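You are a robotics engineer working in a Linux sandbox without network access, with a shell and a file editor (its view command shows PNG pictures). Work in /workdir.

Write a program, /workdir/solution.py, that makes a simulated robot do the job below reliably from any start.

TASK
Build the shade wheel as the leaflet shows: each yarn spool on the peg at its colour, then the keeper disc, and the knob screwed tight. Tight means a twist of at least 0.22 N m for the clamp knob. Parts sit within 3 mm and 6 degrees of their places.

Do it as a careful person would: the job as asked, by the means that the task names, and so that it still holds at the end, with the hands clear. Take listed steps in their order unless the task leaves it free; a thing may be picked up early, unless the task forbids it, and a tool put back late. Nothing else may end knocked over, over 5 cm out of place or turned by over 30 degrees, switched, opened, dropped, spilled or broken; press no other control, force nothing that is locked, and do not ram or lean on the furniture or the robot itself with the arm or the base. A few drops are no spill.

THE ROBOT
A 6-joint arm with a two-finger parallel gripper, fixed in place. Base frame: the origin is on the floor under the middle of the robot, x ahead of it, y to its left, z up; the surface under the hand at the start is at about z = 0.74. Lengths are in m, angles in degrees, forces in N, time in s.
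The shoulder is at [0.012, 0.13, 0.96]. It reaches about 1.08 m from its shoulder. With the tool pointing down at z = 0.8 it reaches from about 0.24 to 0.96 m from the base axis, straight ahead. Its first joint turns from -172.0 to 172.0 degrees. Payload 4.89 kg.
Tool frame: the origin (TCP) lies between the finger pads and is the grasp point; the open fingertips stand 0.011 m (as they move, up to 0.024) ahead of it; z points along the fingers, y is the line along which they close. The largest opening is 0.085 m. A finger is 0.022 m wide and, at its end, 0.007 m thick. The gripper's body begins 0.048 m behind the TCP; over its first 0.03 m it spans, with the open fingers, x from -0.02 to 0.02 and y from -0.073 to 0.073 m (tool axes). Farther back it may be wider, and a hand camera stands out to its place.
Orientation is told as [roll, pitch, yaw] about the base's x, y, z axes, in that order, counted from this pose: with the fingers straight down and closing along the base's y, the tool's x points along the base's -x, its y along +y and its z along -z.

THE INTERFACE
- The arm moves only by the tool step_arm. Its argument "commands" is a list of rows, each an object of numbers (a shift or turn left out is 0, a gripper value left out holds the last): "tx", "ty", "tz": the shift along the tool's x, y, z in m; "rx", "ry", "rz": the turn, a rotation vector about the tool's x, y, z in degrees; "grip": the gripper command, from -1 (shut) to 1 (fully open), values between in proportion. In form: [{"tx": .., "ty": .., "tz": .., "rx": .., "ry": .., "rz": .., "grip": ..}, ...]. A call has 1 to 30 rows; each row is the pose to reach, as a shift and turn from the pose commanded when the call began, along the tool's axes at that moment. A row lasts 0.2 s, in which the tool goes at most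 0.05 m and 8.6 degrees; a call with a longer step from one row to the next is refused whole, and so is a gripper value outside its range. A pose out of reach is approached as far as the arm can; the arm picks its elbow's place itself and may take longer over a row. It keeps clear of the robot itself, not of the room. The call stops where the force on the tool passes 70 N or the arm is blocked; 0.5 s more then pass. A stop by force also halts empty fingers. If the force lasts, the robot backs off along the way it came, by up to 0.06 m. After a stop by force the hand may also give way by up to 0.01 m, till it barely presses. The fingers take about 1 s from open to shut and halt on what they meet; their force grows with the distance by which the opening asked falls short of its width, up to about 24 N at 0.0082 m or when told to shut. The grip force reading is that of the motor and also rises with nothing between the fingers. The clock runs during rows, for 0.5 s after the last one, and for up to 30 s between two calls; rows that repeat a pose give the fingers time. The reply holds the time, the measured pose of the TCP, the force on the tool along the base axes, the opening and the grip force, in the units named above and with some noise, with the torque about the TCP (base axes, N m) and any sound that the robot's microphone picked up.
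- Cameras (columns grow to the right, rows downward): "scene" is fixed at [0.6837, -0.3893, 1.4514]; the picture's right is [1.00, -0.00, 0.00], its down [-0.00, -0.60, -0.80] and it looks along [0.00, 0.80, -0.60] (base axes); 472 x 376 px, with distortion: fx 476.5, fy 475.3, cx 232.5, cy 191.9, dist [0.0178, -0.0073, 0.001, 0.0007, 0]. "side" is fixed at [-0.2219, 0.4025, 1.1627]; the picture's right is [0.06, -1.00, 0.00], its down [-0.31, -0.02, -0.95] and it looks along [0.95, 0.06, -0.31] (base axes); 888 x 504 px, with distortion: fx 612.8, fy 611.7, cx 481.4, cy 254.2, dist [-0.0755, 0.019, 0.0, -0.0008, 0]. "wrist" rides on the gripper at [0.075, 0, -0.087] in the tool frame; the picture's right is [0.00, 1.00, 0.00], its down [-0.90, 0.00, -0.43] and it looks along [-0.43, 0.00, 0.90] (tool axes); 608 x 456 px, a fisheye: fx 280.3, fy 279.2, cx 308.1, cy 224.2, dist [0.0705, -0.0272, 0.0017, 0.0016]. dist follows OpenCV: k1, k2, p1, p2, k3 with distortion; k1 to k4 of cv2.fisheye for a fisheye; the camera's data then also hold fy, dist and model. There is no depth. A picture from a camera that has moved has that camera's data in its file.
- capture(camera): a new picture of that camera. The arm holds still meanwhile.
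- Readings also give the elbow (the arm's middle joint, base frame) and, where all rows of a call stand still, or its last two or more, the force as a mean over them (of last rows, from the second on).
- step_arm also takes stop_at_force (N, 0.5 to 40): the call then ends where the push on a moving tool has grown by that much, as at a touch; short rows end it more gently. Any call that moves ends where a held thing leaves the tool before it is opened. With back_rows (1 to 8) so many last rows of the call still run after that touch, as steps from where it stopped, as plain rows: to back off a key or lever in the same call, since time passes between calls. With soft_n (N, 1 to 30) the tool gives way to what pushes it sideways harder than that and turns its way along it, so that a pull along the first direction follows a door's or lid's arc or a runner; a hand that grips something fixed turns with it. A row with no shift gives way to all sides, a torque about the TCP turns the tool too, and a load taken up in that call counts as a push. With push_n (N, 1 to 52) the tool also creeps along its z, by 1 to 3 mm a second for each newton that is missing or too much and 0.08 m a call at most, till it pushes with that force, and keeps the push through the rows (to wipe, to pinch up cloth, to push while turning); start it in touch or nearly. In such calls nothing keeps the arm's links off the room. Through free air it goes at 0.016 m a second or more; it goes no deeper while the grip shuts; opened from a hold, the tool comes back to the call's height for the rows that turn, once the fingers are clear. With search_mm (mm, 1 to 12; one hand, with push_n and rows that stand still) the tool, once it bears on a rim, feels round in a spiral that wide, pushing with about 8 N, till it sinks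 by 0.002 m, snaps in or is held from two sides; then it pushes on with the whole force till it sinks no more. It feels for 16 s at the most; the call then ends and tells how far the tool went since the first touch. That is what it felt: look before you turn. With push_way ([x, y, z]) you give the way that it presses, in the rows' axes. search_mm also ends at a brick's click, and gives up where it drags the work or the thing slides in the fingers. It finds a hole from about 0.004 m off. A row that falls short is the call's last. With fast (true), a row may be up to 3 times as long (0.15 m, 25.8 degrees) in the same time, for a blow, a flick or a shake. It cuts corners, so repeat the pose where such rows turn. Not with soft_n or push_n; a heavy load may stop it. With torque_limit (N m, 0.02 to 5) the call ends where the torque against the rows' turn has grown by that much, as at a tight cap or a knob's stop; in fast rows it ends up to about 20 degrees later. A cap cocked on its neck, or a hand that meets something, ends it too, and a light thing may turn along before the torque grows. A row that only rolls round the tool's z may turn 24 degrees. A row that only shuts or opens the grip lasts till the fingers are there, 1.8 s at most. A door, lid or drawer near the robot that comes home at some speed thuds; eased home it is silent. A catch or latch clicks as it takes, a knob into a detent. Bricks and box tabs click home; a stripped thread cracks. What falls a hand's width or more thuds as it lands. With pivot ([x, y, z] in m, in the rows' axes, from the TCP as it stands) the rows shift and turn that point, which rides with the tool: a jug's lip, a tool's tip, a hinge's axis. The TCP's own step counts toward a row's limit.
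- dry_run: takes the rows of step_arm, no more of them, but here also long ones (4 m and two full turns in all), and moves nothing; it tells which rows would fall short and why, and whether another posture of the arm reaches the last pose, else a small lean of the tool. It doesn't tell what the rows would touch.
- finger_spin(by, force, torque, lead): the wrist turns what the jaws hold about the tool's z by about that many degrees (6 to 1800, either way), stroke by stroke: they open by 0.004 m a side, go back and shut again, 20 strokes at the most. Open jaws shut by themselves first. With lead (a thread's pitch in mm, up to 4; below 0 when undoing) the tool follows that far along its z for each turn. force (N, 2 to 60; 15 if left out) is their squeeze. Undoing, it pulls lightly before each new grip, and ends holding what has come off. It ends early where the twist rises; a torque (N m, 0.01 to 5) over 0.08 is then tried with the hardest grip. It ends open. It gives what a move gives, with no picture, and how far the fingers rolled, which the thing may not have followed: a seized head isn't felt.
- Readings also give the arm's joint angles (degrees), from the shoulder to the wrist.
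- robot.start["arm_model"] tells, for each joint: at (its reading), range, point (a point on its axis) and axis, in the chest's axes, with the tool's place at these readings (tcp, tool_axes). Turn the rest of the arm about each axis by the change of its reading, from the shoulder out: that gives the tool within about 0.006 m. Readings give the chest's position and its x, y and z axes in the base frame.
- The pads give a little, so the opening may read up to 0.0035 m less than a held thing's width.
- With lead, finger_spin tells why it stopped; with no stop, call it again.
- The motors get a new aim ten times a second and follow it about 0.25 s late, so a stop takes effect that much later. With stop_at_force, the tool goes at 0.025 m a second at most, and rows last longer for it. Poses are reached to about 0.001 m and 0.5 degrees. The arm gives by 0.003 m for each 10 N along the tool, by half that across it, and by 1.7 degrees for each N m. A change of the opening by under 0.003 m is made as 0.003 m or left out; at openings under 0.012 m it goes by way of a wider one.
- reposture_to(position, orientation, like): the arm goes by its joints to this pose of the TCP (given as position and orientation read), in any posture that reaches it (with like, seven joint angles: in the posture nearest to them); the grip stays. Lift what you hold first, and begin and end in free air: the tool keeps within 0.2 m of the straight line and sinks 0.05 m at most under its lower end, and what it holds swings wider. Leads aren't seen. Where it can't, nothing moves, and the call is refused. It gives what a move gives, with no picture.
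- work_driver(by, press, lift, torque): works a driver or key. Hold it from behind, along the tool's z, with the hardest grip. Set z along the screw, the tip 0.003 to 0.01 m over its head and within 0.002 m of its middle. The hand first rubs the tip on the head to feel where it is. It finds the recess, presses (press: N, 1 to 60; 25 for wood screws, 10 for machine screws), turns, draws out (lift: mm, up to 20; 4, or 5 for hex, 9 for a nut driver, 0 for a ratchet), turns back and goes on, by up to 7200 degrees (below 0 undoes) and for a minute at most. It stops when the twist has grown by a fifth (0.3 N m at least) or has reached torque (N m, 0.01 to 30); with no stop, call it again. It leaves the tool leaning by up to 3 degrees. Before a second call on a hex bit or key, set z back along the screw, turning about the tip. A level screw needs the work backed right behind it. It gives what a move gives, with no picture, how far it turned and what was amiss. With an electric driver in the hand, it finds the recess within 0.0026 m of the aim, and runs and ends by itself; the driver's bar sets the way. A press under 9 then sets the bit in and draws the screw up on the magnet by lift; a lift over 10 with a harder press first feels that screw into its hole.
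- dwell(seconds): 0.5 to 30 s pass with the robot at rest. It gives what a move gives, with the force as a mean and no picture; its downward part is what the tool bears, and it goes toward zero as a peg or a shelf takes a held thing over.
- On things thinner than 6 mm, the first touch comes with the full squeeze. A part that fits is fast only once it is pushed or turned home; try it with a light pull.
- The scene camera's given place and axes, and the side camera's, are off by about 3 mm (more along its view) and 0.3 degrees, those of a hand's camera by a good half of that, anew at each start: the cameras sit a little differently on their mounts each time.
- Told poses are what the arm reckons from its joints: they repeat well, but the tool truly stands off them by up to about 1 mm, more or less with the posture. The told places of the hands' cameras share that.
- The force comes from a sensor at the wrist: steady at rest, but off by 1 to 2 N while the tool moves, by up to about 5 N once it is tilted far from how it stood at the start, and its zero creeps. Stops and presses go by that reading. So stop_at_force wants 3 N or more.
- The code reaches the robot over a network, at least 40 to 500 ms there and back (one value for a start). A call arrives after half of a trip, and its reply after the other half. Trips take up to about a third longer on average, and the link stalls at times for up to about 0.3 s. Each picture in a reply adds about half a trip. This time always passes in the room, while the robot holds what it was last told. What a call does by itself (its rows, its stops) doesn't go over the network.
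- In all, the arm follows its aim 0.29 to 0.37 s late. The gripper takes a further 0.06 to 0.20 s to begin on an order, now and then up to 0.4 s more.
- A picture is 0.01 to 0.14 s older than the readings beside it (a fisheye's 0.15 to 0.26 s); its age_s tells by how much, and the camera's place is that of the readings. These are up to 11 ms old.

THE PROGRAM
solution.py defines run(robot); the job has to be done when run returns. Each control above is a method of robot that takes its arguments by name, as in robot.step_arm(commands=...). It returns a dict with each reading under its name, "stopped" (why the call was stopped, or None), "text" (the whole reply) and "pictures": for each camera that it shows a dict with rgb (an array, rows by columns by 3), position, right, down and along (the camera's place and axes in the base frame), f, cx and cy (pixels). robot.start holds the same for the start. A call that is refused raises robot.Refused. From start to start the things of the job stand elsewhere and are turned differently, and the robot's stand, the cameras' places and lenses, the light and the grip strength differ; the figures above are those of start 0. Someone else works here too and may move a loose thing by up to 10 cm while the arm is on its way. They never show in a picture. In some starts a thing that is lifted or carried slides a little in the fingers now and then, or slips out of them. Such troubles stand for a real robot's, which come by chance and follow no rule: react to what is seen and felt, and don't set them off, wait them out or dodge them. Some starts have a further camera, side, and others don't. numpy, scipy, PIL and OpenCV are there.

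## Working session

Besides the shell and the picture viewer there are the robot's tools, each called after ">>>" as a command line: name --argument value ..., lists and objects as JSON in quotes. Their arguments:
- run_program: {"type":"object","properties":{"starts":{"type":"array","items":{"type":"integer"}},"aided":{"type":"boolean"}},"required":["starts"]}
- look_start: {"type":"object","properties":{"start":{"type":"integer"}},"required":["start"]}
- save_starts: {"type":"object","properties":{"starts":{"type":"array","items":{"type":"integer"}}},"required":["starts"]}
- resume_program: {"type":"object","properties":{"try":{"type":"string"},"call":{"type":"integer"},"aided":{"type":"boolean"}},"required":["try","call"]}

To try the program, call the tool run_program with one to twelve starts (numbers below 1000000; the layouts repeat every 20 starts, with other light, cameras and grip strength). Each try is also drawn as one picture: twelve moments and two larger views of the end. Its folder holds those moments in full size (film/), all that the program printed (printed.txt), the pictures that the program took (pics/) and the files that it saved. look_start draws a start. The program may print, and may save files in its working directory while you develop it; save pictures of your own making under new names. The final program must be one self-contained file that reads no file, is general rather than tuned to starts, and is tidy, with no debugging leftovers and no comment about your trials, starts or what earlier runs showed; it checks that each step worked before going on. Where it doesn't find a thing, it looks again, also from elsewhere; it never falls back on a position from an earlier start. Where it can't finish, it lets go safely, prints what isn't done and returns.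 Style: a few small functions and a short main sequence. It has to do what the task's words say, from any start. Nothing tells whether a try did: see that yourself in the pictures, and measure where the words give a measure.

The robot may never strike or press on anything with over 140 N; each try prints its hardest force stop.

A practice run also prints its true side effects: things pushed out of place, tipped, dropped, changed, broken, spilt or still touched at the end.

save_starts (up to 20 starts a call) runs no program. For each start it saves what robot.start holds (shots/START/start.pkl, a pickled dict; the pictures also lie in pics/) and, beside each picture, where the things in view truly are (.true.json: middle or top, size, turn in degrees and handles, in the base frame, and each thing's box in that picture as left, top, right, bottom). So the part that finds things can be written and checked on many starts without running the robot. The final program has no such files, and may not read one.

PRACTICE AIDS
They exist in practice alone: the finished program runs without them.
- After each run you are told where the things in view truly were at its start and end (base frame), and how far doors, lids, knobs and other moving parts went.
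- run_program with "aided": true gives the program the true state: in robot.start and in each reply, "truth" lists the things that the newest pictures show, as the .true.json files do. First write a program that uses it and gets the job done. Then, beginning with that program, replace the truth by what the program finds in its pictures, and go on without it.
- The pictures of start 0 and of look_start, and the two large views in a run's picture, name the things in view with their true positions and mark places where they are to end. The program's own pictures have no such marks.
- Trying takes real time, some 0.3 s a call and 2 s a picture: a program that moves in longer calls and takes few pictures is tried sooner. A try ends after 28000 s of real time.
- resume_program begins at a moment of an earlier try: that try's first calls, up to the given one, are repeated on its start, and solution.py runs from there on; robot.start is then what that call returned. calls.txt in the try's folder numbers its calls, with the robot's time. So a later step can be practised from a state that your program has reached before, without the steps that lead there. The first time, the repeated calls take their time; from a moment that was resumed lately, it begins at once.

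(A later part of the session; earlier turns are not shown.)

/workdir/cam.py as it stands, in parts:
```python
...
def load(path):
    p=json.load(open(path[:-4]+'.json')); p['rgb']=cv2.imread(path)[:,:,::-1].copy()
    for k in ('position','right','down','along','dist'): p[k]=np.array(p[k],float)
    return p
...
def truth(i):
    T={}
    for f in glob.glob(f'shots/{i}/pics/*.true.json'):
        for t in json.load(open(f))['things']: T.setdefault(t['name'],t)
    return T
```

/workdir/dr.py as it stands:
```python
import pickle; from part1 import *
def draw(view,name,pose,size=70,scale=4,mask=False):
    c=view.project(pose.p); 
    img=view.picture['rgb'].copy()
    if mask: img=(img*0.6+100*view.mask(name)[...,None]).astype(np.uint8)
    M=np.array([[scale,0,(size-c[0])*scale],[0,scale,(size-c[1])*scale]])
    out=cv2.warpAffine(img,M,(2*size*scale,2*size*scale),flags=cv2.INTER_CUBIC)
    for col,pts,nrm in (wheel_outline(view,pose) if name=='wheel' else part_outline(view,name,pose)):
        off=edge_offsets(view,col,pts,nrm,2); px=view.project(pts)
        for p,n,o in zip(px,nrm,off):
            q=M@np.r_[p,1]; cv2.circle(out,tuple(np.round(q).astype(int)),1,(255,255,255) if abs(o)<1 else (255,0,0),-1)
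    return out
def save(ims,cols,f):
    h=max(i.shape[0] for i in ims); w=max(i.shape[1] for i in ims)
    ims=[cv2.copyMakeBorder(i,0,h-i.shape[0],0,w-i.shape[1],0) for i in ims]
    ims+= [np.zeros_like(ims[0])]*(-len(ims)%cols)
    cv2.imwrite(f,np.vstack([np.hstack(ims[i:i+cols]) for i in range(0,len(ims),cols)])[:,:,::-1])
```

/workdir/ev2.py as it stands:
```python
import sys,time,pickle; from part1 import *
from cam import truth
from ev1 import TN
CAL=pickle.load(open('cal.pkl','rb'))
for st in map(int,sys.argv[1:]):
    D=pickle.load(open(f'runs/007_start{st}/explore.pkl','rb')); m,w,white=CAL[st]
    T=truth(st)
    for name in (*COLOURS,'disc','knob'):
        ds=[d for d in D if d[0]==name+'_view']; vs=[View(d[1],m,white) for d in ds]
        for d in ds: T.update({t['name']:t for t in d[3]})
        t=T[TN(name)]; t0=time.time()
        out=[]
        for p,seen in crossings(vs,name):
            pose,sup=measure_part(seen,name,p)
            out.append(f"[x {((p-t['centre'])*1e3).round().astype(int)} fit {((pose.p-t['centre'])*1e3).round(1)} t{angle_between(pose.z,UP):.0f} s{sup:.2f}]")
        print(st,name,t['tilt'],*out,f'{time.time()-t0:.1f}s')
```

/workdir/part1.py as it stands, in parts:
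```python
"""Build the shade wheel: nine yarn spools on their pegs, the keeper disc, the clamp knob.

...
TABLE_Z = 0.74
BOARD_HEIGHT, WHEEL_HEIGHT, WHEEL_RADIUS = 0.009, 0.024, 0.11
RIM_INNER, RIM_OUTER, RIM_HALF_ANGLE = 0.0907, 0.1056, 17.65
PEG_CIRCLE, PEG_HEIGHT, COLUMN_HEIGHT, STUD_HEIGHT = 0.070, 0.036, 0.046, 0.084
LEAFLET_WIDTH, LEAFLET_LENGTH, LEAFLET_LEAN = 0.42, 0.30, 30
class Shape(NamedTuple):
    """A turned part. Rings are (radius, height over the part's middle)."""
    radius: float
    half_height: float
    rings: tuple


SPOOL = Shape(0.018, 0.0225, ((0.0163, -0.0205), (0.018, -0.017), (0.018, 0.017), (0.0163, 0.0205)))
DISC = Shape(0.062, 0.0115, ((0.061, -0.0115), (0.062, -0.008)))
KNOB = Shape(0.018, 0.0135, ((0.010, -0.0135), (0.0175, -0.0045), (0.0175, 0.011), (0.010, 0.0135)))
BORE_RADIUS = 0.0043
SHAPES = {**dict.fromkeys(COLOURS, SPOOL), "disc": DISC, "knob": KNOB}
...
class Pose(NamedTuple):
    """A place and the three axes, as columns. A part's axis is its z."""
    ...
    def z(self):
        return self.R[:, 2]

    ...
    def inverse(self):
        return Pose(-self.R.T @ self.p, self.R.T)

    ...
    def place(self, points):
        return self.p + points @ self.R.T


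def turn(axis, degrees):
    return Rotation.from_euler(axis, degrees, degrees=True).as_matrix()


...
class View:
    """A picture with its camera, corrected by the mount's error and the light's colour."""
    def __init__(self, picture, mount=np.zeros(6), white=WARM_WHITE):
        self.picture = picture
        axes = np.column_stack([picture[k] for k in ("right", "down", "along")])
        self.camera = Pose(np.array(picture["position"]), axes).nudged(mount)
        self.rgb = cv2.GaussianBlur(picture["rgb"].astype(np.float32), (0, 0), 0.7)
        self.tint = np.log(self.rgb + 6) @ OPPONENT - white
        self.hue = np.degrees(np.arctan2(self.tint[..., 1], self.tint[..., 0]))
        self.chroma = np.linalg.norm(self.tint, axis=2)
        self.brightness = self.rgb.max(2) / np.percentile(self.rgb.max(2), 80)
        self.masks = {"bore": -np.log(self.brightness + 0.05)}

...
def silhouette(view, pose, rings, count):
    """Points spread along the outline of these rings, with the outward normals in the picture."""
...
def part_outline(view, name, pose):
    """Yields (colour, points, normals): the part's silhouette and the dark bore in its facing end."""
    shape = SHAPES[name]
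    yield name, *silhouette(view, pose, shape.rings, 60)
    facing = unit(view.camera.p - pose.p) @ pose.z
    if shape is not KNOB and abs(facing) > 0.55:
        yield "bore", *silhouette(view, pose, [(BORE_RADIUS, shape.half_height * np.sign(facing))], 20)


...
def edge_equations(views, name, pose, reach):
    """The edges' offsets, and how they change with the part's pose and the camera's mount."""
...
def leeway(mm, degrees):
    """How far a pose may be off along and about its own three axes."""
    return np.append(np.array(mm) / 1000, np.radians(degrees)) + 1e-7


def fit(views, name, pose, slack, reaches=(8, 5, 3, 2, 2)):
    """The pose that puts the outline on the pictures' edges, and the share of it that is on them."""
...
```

View /workdir/v/a.png

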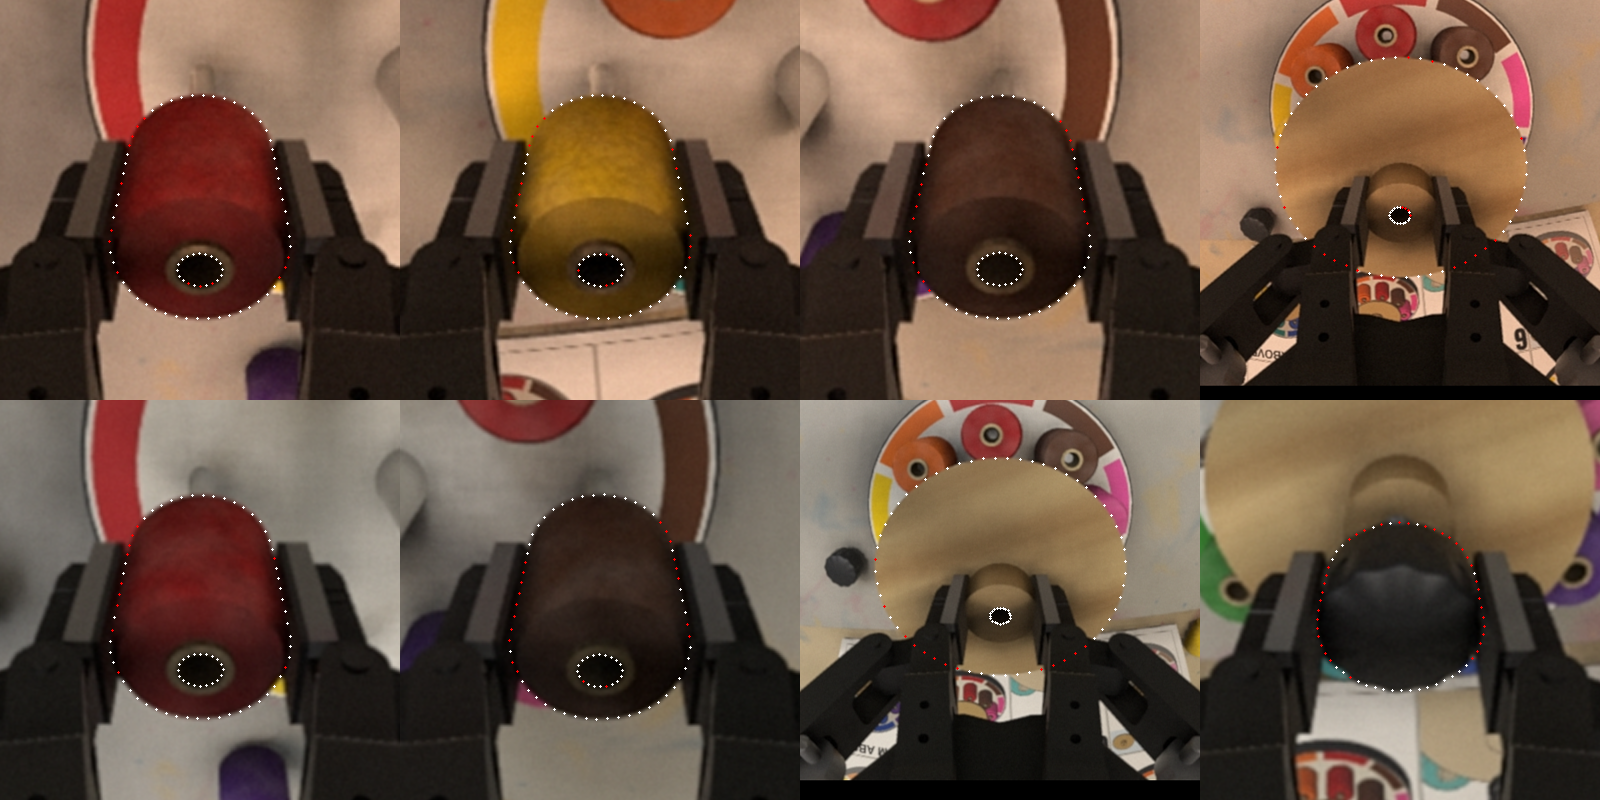

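```bash
cd /workdir
python - <<'E'
import pickle; from part1 import *
from cam import truth
for i in range(20):
    s=pickle.load(open(f'shots/{i}/start.pkl','rb')); T=truth(i)
    if i==0: print(s.keys()); print(s['arm_model'])
    j=s['arm_model']['joints'] if 'joints' in s['arm_model'] else None
    b=T['yarn board']; w=T['wheel base']; R=turn('z',b['yaw'])
    print(i,s['chest position'],j[0]['point'],j[1]['point'],s['position'],list(s['pictures']),'wheel in board',((np.array(w['centre'])-b['centre'])@R).round(3)[:2],b['yaw'],w['yaw'],b['foot_top_z'],round(np.hypot(w['centre'][0]-.06,w['centre'][1]),3))
E
```

```text
dict_keys(['stopped', 'text', 'clock', 'position', 'orientation', 'ft_force', 'moment', 'grip_width', 'grip_force', 'joint angles', 'elbow', 'chest position', 'chest axes', 'pictures', 'arm_model'])
{'at': [20.17, 6.59, 0.0, 94.67, 101.14, 90.06, 20.2], 'range': [[-170.0, 170.0], [-95.0, 112.0], [0.0, 0.0], [2.0, 164.0], [-66.0, 273.0], [-170.0, 170.0], [-175.0, 175.0]], 'point': [[0.06, 0.0, 0.0], [0.0124, 0.1295, 0.0], [0.0124, 0.1295, 0.0], [0.1033, 0.0234, 0.4222], [0.4642, 0.156, 0.3457], [0.4204, 0.2752, 0.3457], [0.5142, 0.3095, 0.2455]], 'axis': [[0.0, 0.0, 1.0], [-0.3449, 0.9387, 0.0], [0.0, 0.0, 0.0], [-0.3449, 0.9387, 0.0], [0.3449, -0.9387, 0.0], [-0.9387, -0.3449, 0.0019], [-0.0014, -0.0017, -1.0]], 'slides': [False, False, False, False, False, False, False], 'tcp': [0.5139, 0.3093, 0.1035], 'tool_axes': [[-1.0, 0.0004, 0.0014], [0.0004, 1.0, -0.0017], [-0.0014, -0.0017, -1.0]]}Traceback (most recent call last):
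  File "<stdin>", line 8, in <module>
TypeError: 'NoneType' object is not subscriptable
```

```bash
cd /workdir && python - <<'E'
import pickle; from part1 import *
from cam import truth
for i in range(20):
    s=pickle.load(open(f'shots/{i}/start.pkl','rb')); T=truth(i)
    b=T['yarn board']; w=T['wheel base']; R=turn('z',b['yaw'])
    print(i,s['chest position'],s['arm_model']['point'][0],np.round(s['position'],2),len(s['pictures']),'wheel in board',((np.array(w['centre'])-b['centre'])@R).round(3)[:2],b['yaw'],w['yaw'],b['foot_top_z'],round(np.hypot(w['centre'][0]-.06,w['centre'][1]),3))
E
```

```text
0 [-0.0001, 0.0, 0.9601] [0.06, 0.0, 0.0] [0.51 0.31 1.06] 3 wheel in board [-0.001  0.03 ] -45.0 -45.0 [0.74, 0.749] 0.772
1 [-0.0, 0.0002, 0.9601] [0.06, 0.0, 0.0] [0.34 0.43 1.06] 3 wheel in board [-0.004 -0.026] -45.0 -44.0 [0.74, 0.749] 0.604
2 [-0.0001, -0.0001, 0.96] [0.06, 0.0, 0.0] [0.41 0.39 1.11] 3 wheel in board [-0.    0.03] -45.0 -45.0 [0.74, 0.749] 0.723
3 [-0.0001, 0.0001, 0.9599] [0.06, 0.0, 0.0] [ 0.43 -0.25  1.04] 3 wheel in board [-0.035 -0.036] -90.0 93.0 [0.74, 0.749] 0.527Traceback (most recent call last):
  File "<stdin>", line 5, in <module>
KeyError: 'yarn board'
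```

```bash
cd /workdir && python - <<'E'
import pickle; from part1 import *
from cam import truth
for i in range(4,20):
    s=pickle.load(open(f'shots/{i}/start.pkl','rb')); T=truth(i)
    w=T['wheel base']; b=T.get('yarn board',dict(yaw=0,centre=w['centre'],foot_top_z=None)); R=turn('z',b['yaw'])
    print(i,s['chest position'],s['arm_model']['point'][0],np.round(s['position'],2),len(s['pictures']),'wheel in board',((np.array(w['centre'])-b['centre'])@R).round(3)[:2],b['yaw'],w['yaw'],b['foot_top_z'],round(np.hypot(w['centre'][0]-.06,w['centre'][1]),3))
E
```

```text
4 [0.0001, -0.0, 0.9599] [0.06, 0.0, 0.0] [0.15 0.45 1.15] 3 wheel in board [0. 0.] 0 -45.0 None 0.764
5 [-0.0001, -0.0, 0.9599] [0.06, 0.0, 0.0] [0.05 0.48 1.12] 3 wheel in board [0. 0.] 0 -45.0 None 0.715
6 [-0.0, -0.0001, 0.9602] [0.06, 0.0, 0.0] [0.04 0.58 1.09] 3 wheel in board [0. 0.] 0 -45.0 None 0.71
7 [0.0, 0.0002, 0.9599] [0.06, 0.0, 0.0] [0.09 0.47 1.04] 3 wheel in board [0. 0.] 0 -45.0 None 0.715
8 [0.0001, -0.0001, 0.9601] [0.06, 0.0, 0.0] [0.52 0.31 1.07] 3 wheel in board [-0.016  0.016] -45.0 45.0 [0.74, 0.749] 0.707
9 [0.0002, -0.0001, 0.96] [0.06, 0.0, 0.0] [0.05 0.56 1.12] 3 wheel in board [0. 0.] 0 -45.0 None 0.723
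10 [-0.0002, -0.0001, 0.9599] [0.06, 0.0, 0.0] [0.55 0.27 1.1 ] 3 wheel in board [0.   0.03] -45.0 -45.0 [0.74, 0.749] 0.658
11 [0.0, 0.0001, 0.9601] [0.06, 0.0, 0.0] [0.09 0.46 1.06] 3 wheel in board [0. 0.] 0 -45.0 None 0.66
12 [-0.0001, -0.0001, 0.96] [0.06, 0.0, 0.0] [0.09 0.63 1.04] 3 wheel in board [0. 0.] 0 -135.0 None 0.694
13 [-0.0001, 0.0001, 0.9601] [0.06, 0.0, 0.0] [0.26 0.43 1.08] 3 wheel in board [0. 0.] 0 -45.0 None 0.673
14 [0.0001, 0.0, 0.9601] [0.06, 0.0, 0.0] [0.37 0.52 1.06] 3 wheel in board [-0.037  0.009] -45.0 44.0 [0.74, 0.749] 0.696
15 [-0.0001, -0.0001, 0.96] [0.06, 0.0, 0.0] [ 0.34 -0.35  1.12] 3 wheel in board [0. 0.] 0 -90.0 None 0.571
16 [-0.0, 0.0001, 0.9601] [0.06, 0.0, 0.0] [ 0.51 -0.26  1.08] 3 wheel in board [0.   0.03] -90.0 -90.0 [0.74, 0.749] 0.597
17 [0.0001, -0.0, 0.9601] [0.06, 0.0, 0.0] [0.48 0.43 1.11] 3 wheel in board [0.001 0.03 ] -45.0 -45.0 [0.74, 0.749] 0.783
18 [-0.0003, -0.0001, 0.96] [0.06, 0.0, 0.0] [0.5  0.14 1.13] 3 wheel in board [0. 0.] 0 -47.0 None 0.776
19 [-0.0, 0.0001, 0.96] [0.06, 0.0, 0.0] [0.31 0.32 1.1 ] 3 wheel in board [0. 0.] 0 124.0 None 0.68
```

```bash
cd /workdir && cp solution.py collect_aided.py && python - <<'E'
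s=open('part1.py').read()
s=s.replace('''    """A turned part. Rings are (radius, height over the part's middle)."""
    radius: float
    half_height: float
    rings: tuple
''','''    """A turned part, about its middle."""
    radius: float
    half_height: float
    grip_width: float
    grip_back: float  # how far the TCP stays short of the middle
    rings: tuple  # its profile, as (radius, height)
''')
s=s.replace("SPOOL = Shape(0.018, 0.0225, (","SPOOL = Shape(0.018, 0.0225, 0.036, 0.0135, (")
s=s.replace("DISC = Shape(0.062, 0.0115, (","DISC = Shape(0.062, 0.0115, 0.032, 0.0185, (")
s=s.replace("KNOB = Shape(0.018, 0.0135, (","KNOB = Shape(0.018, 0.0135, 0.036, 0.0155, (")
s=s.replace('self.masks = {"bore":','self.masks = {"dark":').replace('yield "bore",','yield "dark",')
s=s.replace('''    yield name, *silhouette(view, pose, shape.rings, 60)''','''    yield "dark" if shape is KNOB else name, *silhouette(view, pose, shape.rings, 60)''')
s=s.replace("BOARD_HEIGHT, WHEEL_HEIGHT, WHEEL_RADIUS = 0.009, 0.024, 0.11","BOARD_HEIGHT, WHEEL_HEIGHT, WHEEL_RADIUS = 0.009, 0.0245, 0.11")
s=s.replace("0.070, 0.036, 0.046, 0.084","0.070, 0.036, 0.0455, 0.0835")
open('part1.py','w').write(s)
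E
python ev4.py 6 15 5 7 10| grep knob; python ev2.py 0 5 10 15| grep -E "knob|disc"; python - <<'E'
import sys; sys.path.insert(0,'/workdir')
from dr import *
CAL=pickle.load(open('cal.pkl','rb'))
DOWN=np.diag([-1.,1,-1])
def tool(r): return Pose(np.array(r['position']),Rotation.from_euler('xyz',r['orientation'],degrees=True).as_matrix()@DOWN)
ims=[]
for st in (5,6,7,15):
    D=pickle.load(open(f'runs/007_start{st}/explore.pkl','rb')); m,w,white=CAL[st]
    for d in D:
        if d[0]=='knob_hover':
            v=View(d[1],m,white); pose,s=fit([v],'knob',tool(d[2])@Pose(np.array([0,0,.0155]),DOWN),leeway([3,0.5,4],[1,5,0]))
            ims.append((255*(draw(v,'knob',pose,66,3)/255)**0.6).astype(np.uint8))
        if d[0]=='knob_pre':
            v=View(d[1],m,white); pose,s=fit([v],'knob',tool(d[2])@Pose(np.array([0,0,.065]),DOWN),leeway([3,3,4],[1,1,0]))
            ims.append((255*(draw(v,'knob',pose,50,4)/255)**0.6).astype(np.uint8))
save(ims,4,'v/a.png')
E
```

```text
6 knob rel [-0.4 -0.4 15.5] tilt [0.9 0. ] bot [-0.7 -0.4] s0.72 true [ 0.6 -0.2 15.1] 0 | wheel [0.4 0.2] 0.0 s0.56 0.0357
15 knob rel [-0.4 -0.  14.5] tilt [ 2.4 -0. ] bot [-1. -0.] s0.77 true [ 0.1  0.3 15.5] 1 | wheel [ 0.1 -0. ] 0.1 s0.48 0.0357
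5 knob rel [-0.5 -0.1 14.7] tilt [ 2.3 -0.1] bot [-1. -0.] s0.78 true [-0.7  0.4 16.5] 0 | wheel [-0. -0.] 0.0 s0.51 0.0352
7 knob rel [ 0.9  0.  13.4] tilt [ 1.6 -0.1] bot [0.5 0. ] s0.67 true [-0.3  0.3 15.7] 0 | wheel [ 0.3 -0.1] -0.1 s0.53 0.0357
10 knob rel [-0.7 -0.6 17.6] tilt [ 2.3 -0.2] bot [-1.3 -0.5] s0.75 true [-0.5  0.3 15.4] 0 | wheel [ 0.1 -0.1] 0.1 s0.57 0.0356
0 disc 0 [x [ -2   1 -20] fit [-1.2 -0.3  0.6] t0 s0.94] 0.2s
0 knob 0 [x [-1  0  0] fit [-1.5 -0.7 -1.3] t0 s0.99] [x [-100  210   47] fit [-98.5 218.3  38.4] t100 s0.53] [x [-57 203  91] fit [-63.6 205.4  94.3] t29 s0.38] 0.5s
5 disc 0 [x [  0   1 -18] fit [1.  0.2 3.1] t0 s0.94] 0.2s
5 knob 0 [x [2 1 2] fit [0.9 0.5 1. ] t0 s0.98] [x [-65 217  49] fit [-64.4 222.1  42.5] t101 s0.58] 0.4s
10 disc 0 [x [  0   2 -21] fit [ 0.7  1.1 -0.2] t0 s0.95] 0.2s
10 knob 0 [x [ 2  2 -3] fit [ 1.1  1.1 -3. ] t0 s0.97] [x [-73 214  46] fit [-70.5 226.1  33.2] t86 s0.56] 0.4s
15 disc 0 [x [  1   1 -17] fit [ 0.9 -0.1  3.6] t0 s0.93] 0.2s
15 knob 0 [x [2 0 2] fit [0.7 0.1 1.5] t0 s0.99] [x [115 232  48] fit [116.8 233.7  44.2] t101 s0.48] [x [139 195  93] fit [134.1 200.5  97.8] t27 s0.43] 0.5s
```

View /workdir/v/a.png

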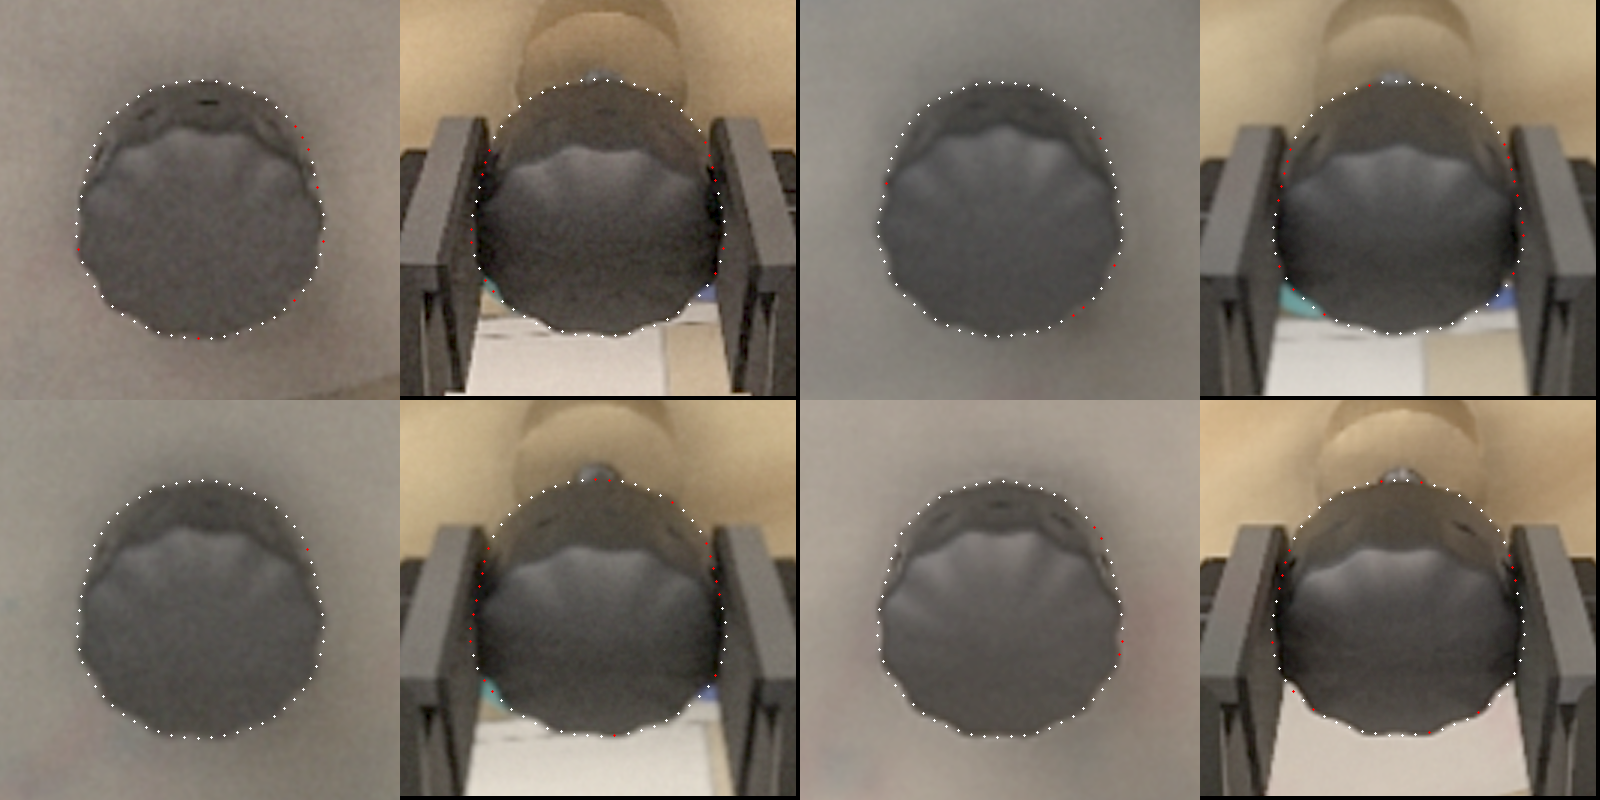

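```bash
cd /workdir && cat > /tmp/k.py <<'E'
import sys; sys.path.insert(0,'/workdir')
import part1; from dr import *
from cam import truth
CAL=pickle.load(open('cal.pkl','rb'))
DOWN=np.diag([-1.,1,-1])
def tool(r): return Pose(np.array(r['position']),Rotation.from_euler('xyz',r['orientation'],degrees=True).as_matrix()@DOWN)
data=[]
for st in (5,6,7,10,15):
    D=pickle.load(open(f'runs/007_start{st}/explore.pkl','rb')); m,w,white=CAL[st]
    vs=[View(d[1],m,white) for d in D if d[0] in('knob_view','knob_pre')]; pre=[d for d in D if d[0]=='knob_pre'][0]; h=[d for d in D if d[0]=='knob_hover'][0]
    data.append((vs,View(h[1],m,white),tool(h[2]),tool(pre[2]),w,np.array(truth(st)['clamp knob']['centre'])))
for r,lo,hi in ((17.5,-4.5,11),(17.5,-3.5,12),(17.5,-3.5,13),(17.3,-4.5,12.5),(17.3,-3.5,12.5),(17.3,-3.5,13.3),(17.6,-3.5,11.5),(17.7,-3,12),(17.7,-2.5,12.5)):
    K=Shape(.018,.0135,.036,.0155,((.010,-.0135),(r/1e3,lo/1e3),(r/1e3,hi/1e3),(.010,.0135))); part1.KNOB=K; part1.SHAPES['knob']=K
    out=[]
    for vs,hv,t,pre,w,c in data:
        p,s=fit(vs,'knob',Pose(c,np.eye(3)),leeway([5,5,5],[0,0,0]))
        rms=np.nanmedian(np.abs(edge_equations(vs,'knob',p,2)[1]))
        q,s2=fit([hv],'knob',t@Pose(np.array([0,0,.0155]),DOWN),leeway([3,0.5,4],[1,5,0])); rel=t.inverse()@q
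        exp=pre.inverse().place(p.p)
        out.append((rms,(p.p[2]-(w.p[2]-.0245+.0135))*1e3,(rel.p[0]-exp[0])*1e3,(rel.p[2]-(.778-p.p[2]))*1e3,np.degrees(rel.z[0]),s2))
    print(r,lo,hi,np.mean(out,0).round(2),np.std(out,0).round(2))
E
python /tmp/k.py
```

```text
17.5 -4.5 11 [ 0.28 -0.88  0.61 -0.52  1.88  0.74] [0.01 0.2  0.35 0.49 0.57 0.04]
17.5 -3.5 12 [ 0.28 -1.87  0.61 -0.54  1.74  0.73] [0.01 0.2  0.36 0.49 0.63 0.06]
17.5 -3.5 13 [ 0.31 -2.95  0.38 -0.27  0.08  0.75] [0.01 0.21 0.51 0.4  0.14 0.04]
17.3 -4.5 12.5 [ 0.3  -1.83  0.44 -0.25 -0.5   0.75] [0.02 0.22 0.42 0.37 0.23 0.02]
17.3 -3.5 12.5 [ 0.28 -1.77  0.82 -0.69  0.79  0.73] [0.02 0.2  0.47 0.46 0.29 0.07]
17.3 -3.5 13.3 [ 0.29 -2.62  0.5  -0.28 -0.25  0.75] [0.02 0.21 0.47 0.41 0.18 0.04]
17.6 -3.5 11.5 [ 0.29 -1.69  0.56 -0.54  2.33  0.72] [0.01 0.2  0.33 0.47 0.39 0.07]
17.7 -3 12 [ 0.3  -2.5   0.38 -0.39  2.36  0.73] [0.02 0.22 0.34 0.48 0.46 0.08]
17.7 -2.5 12.5 [ 0.3  -2.99  0.39 -0.42  2.23  0.72] [0.02 0.22 0.35 0.47 0.45 0.07]
```

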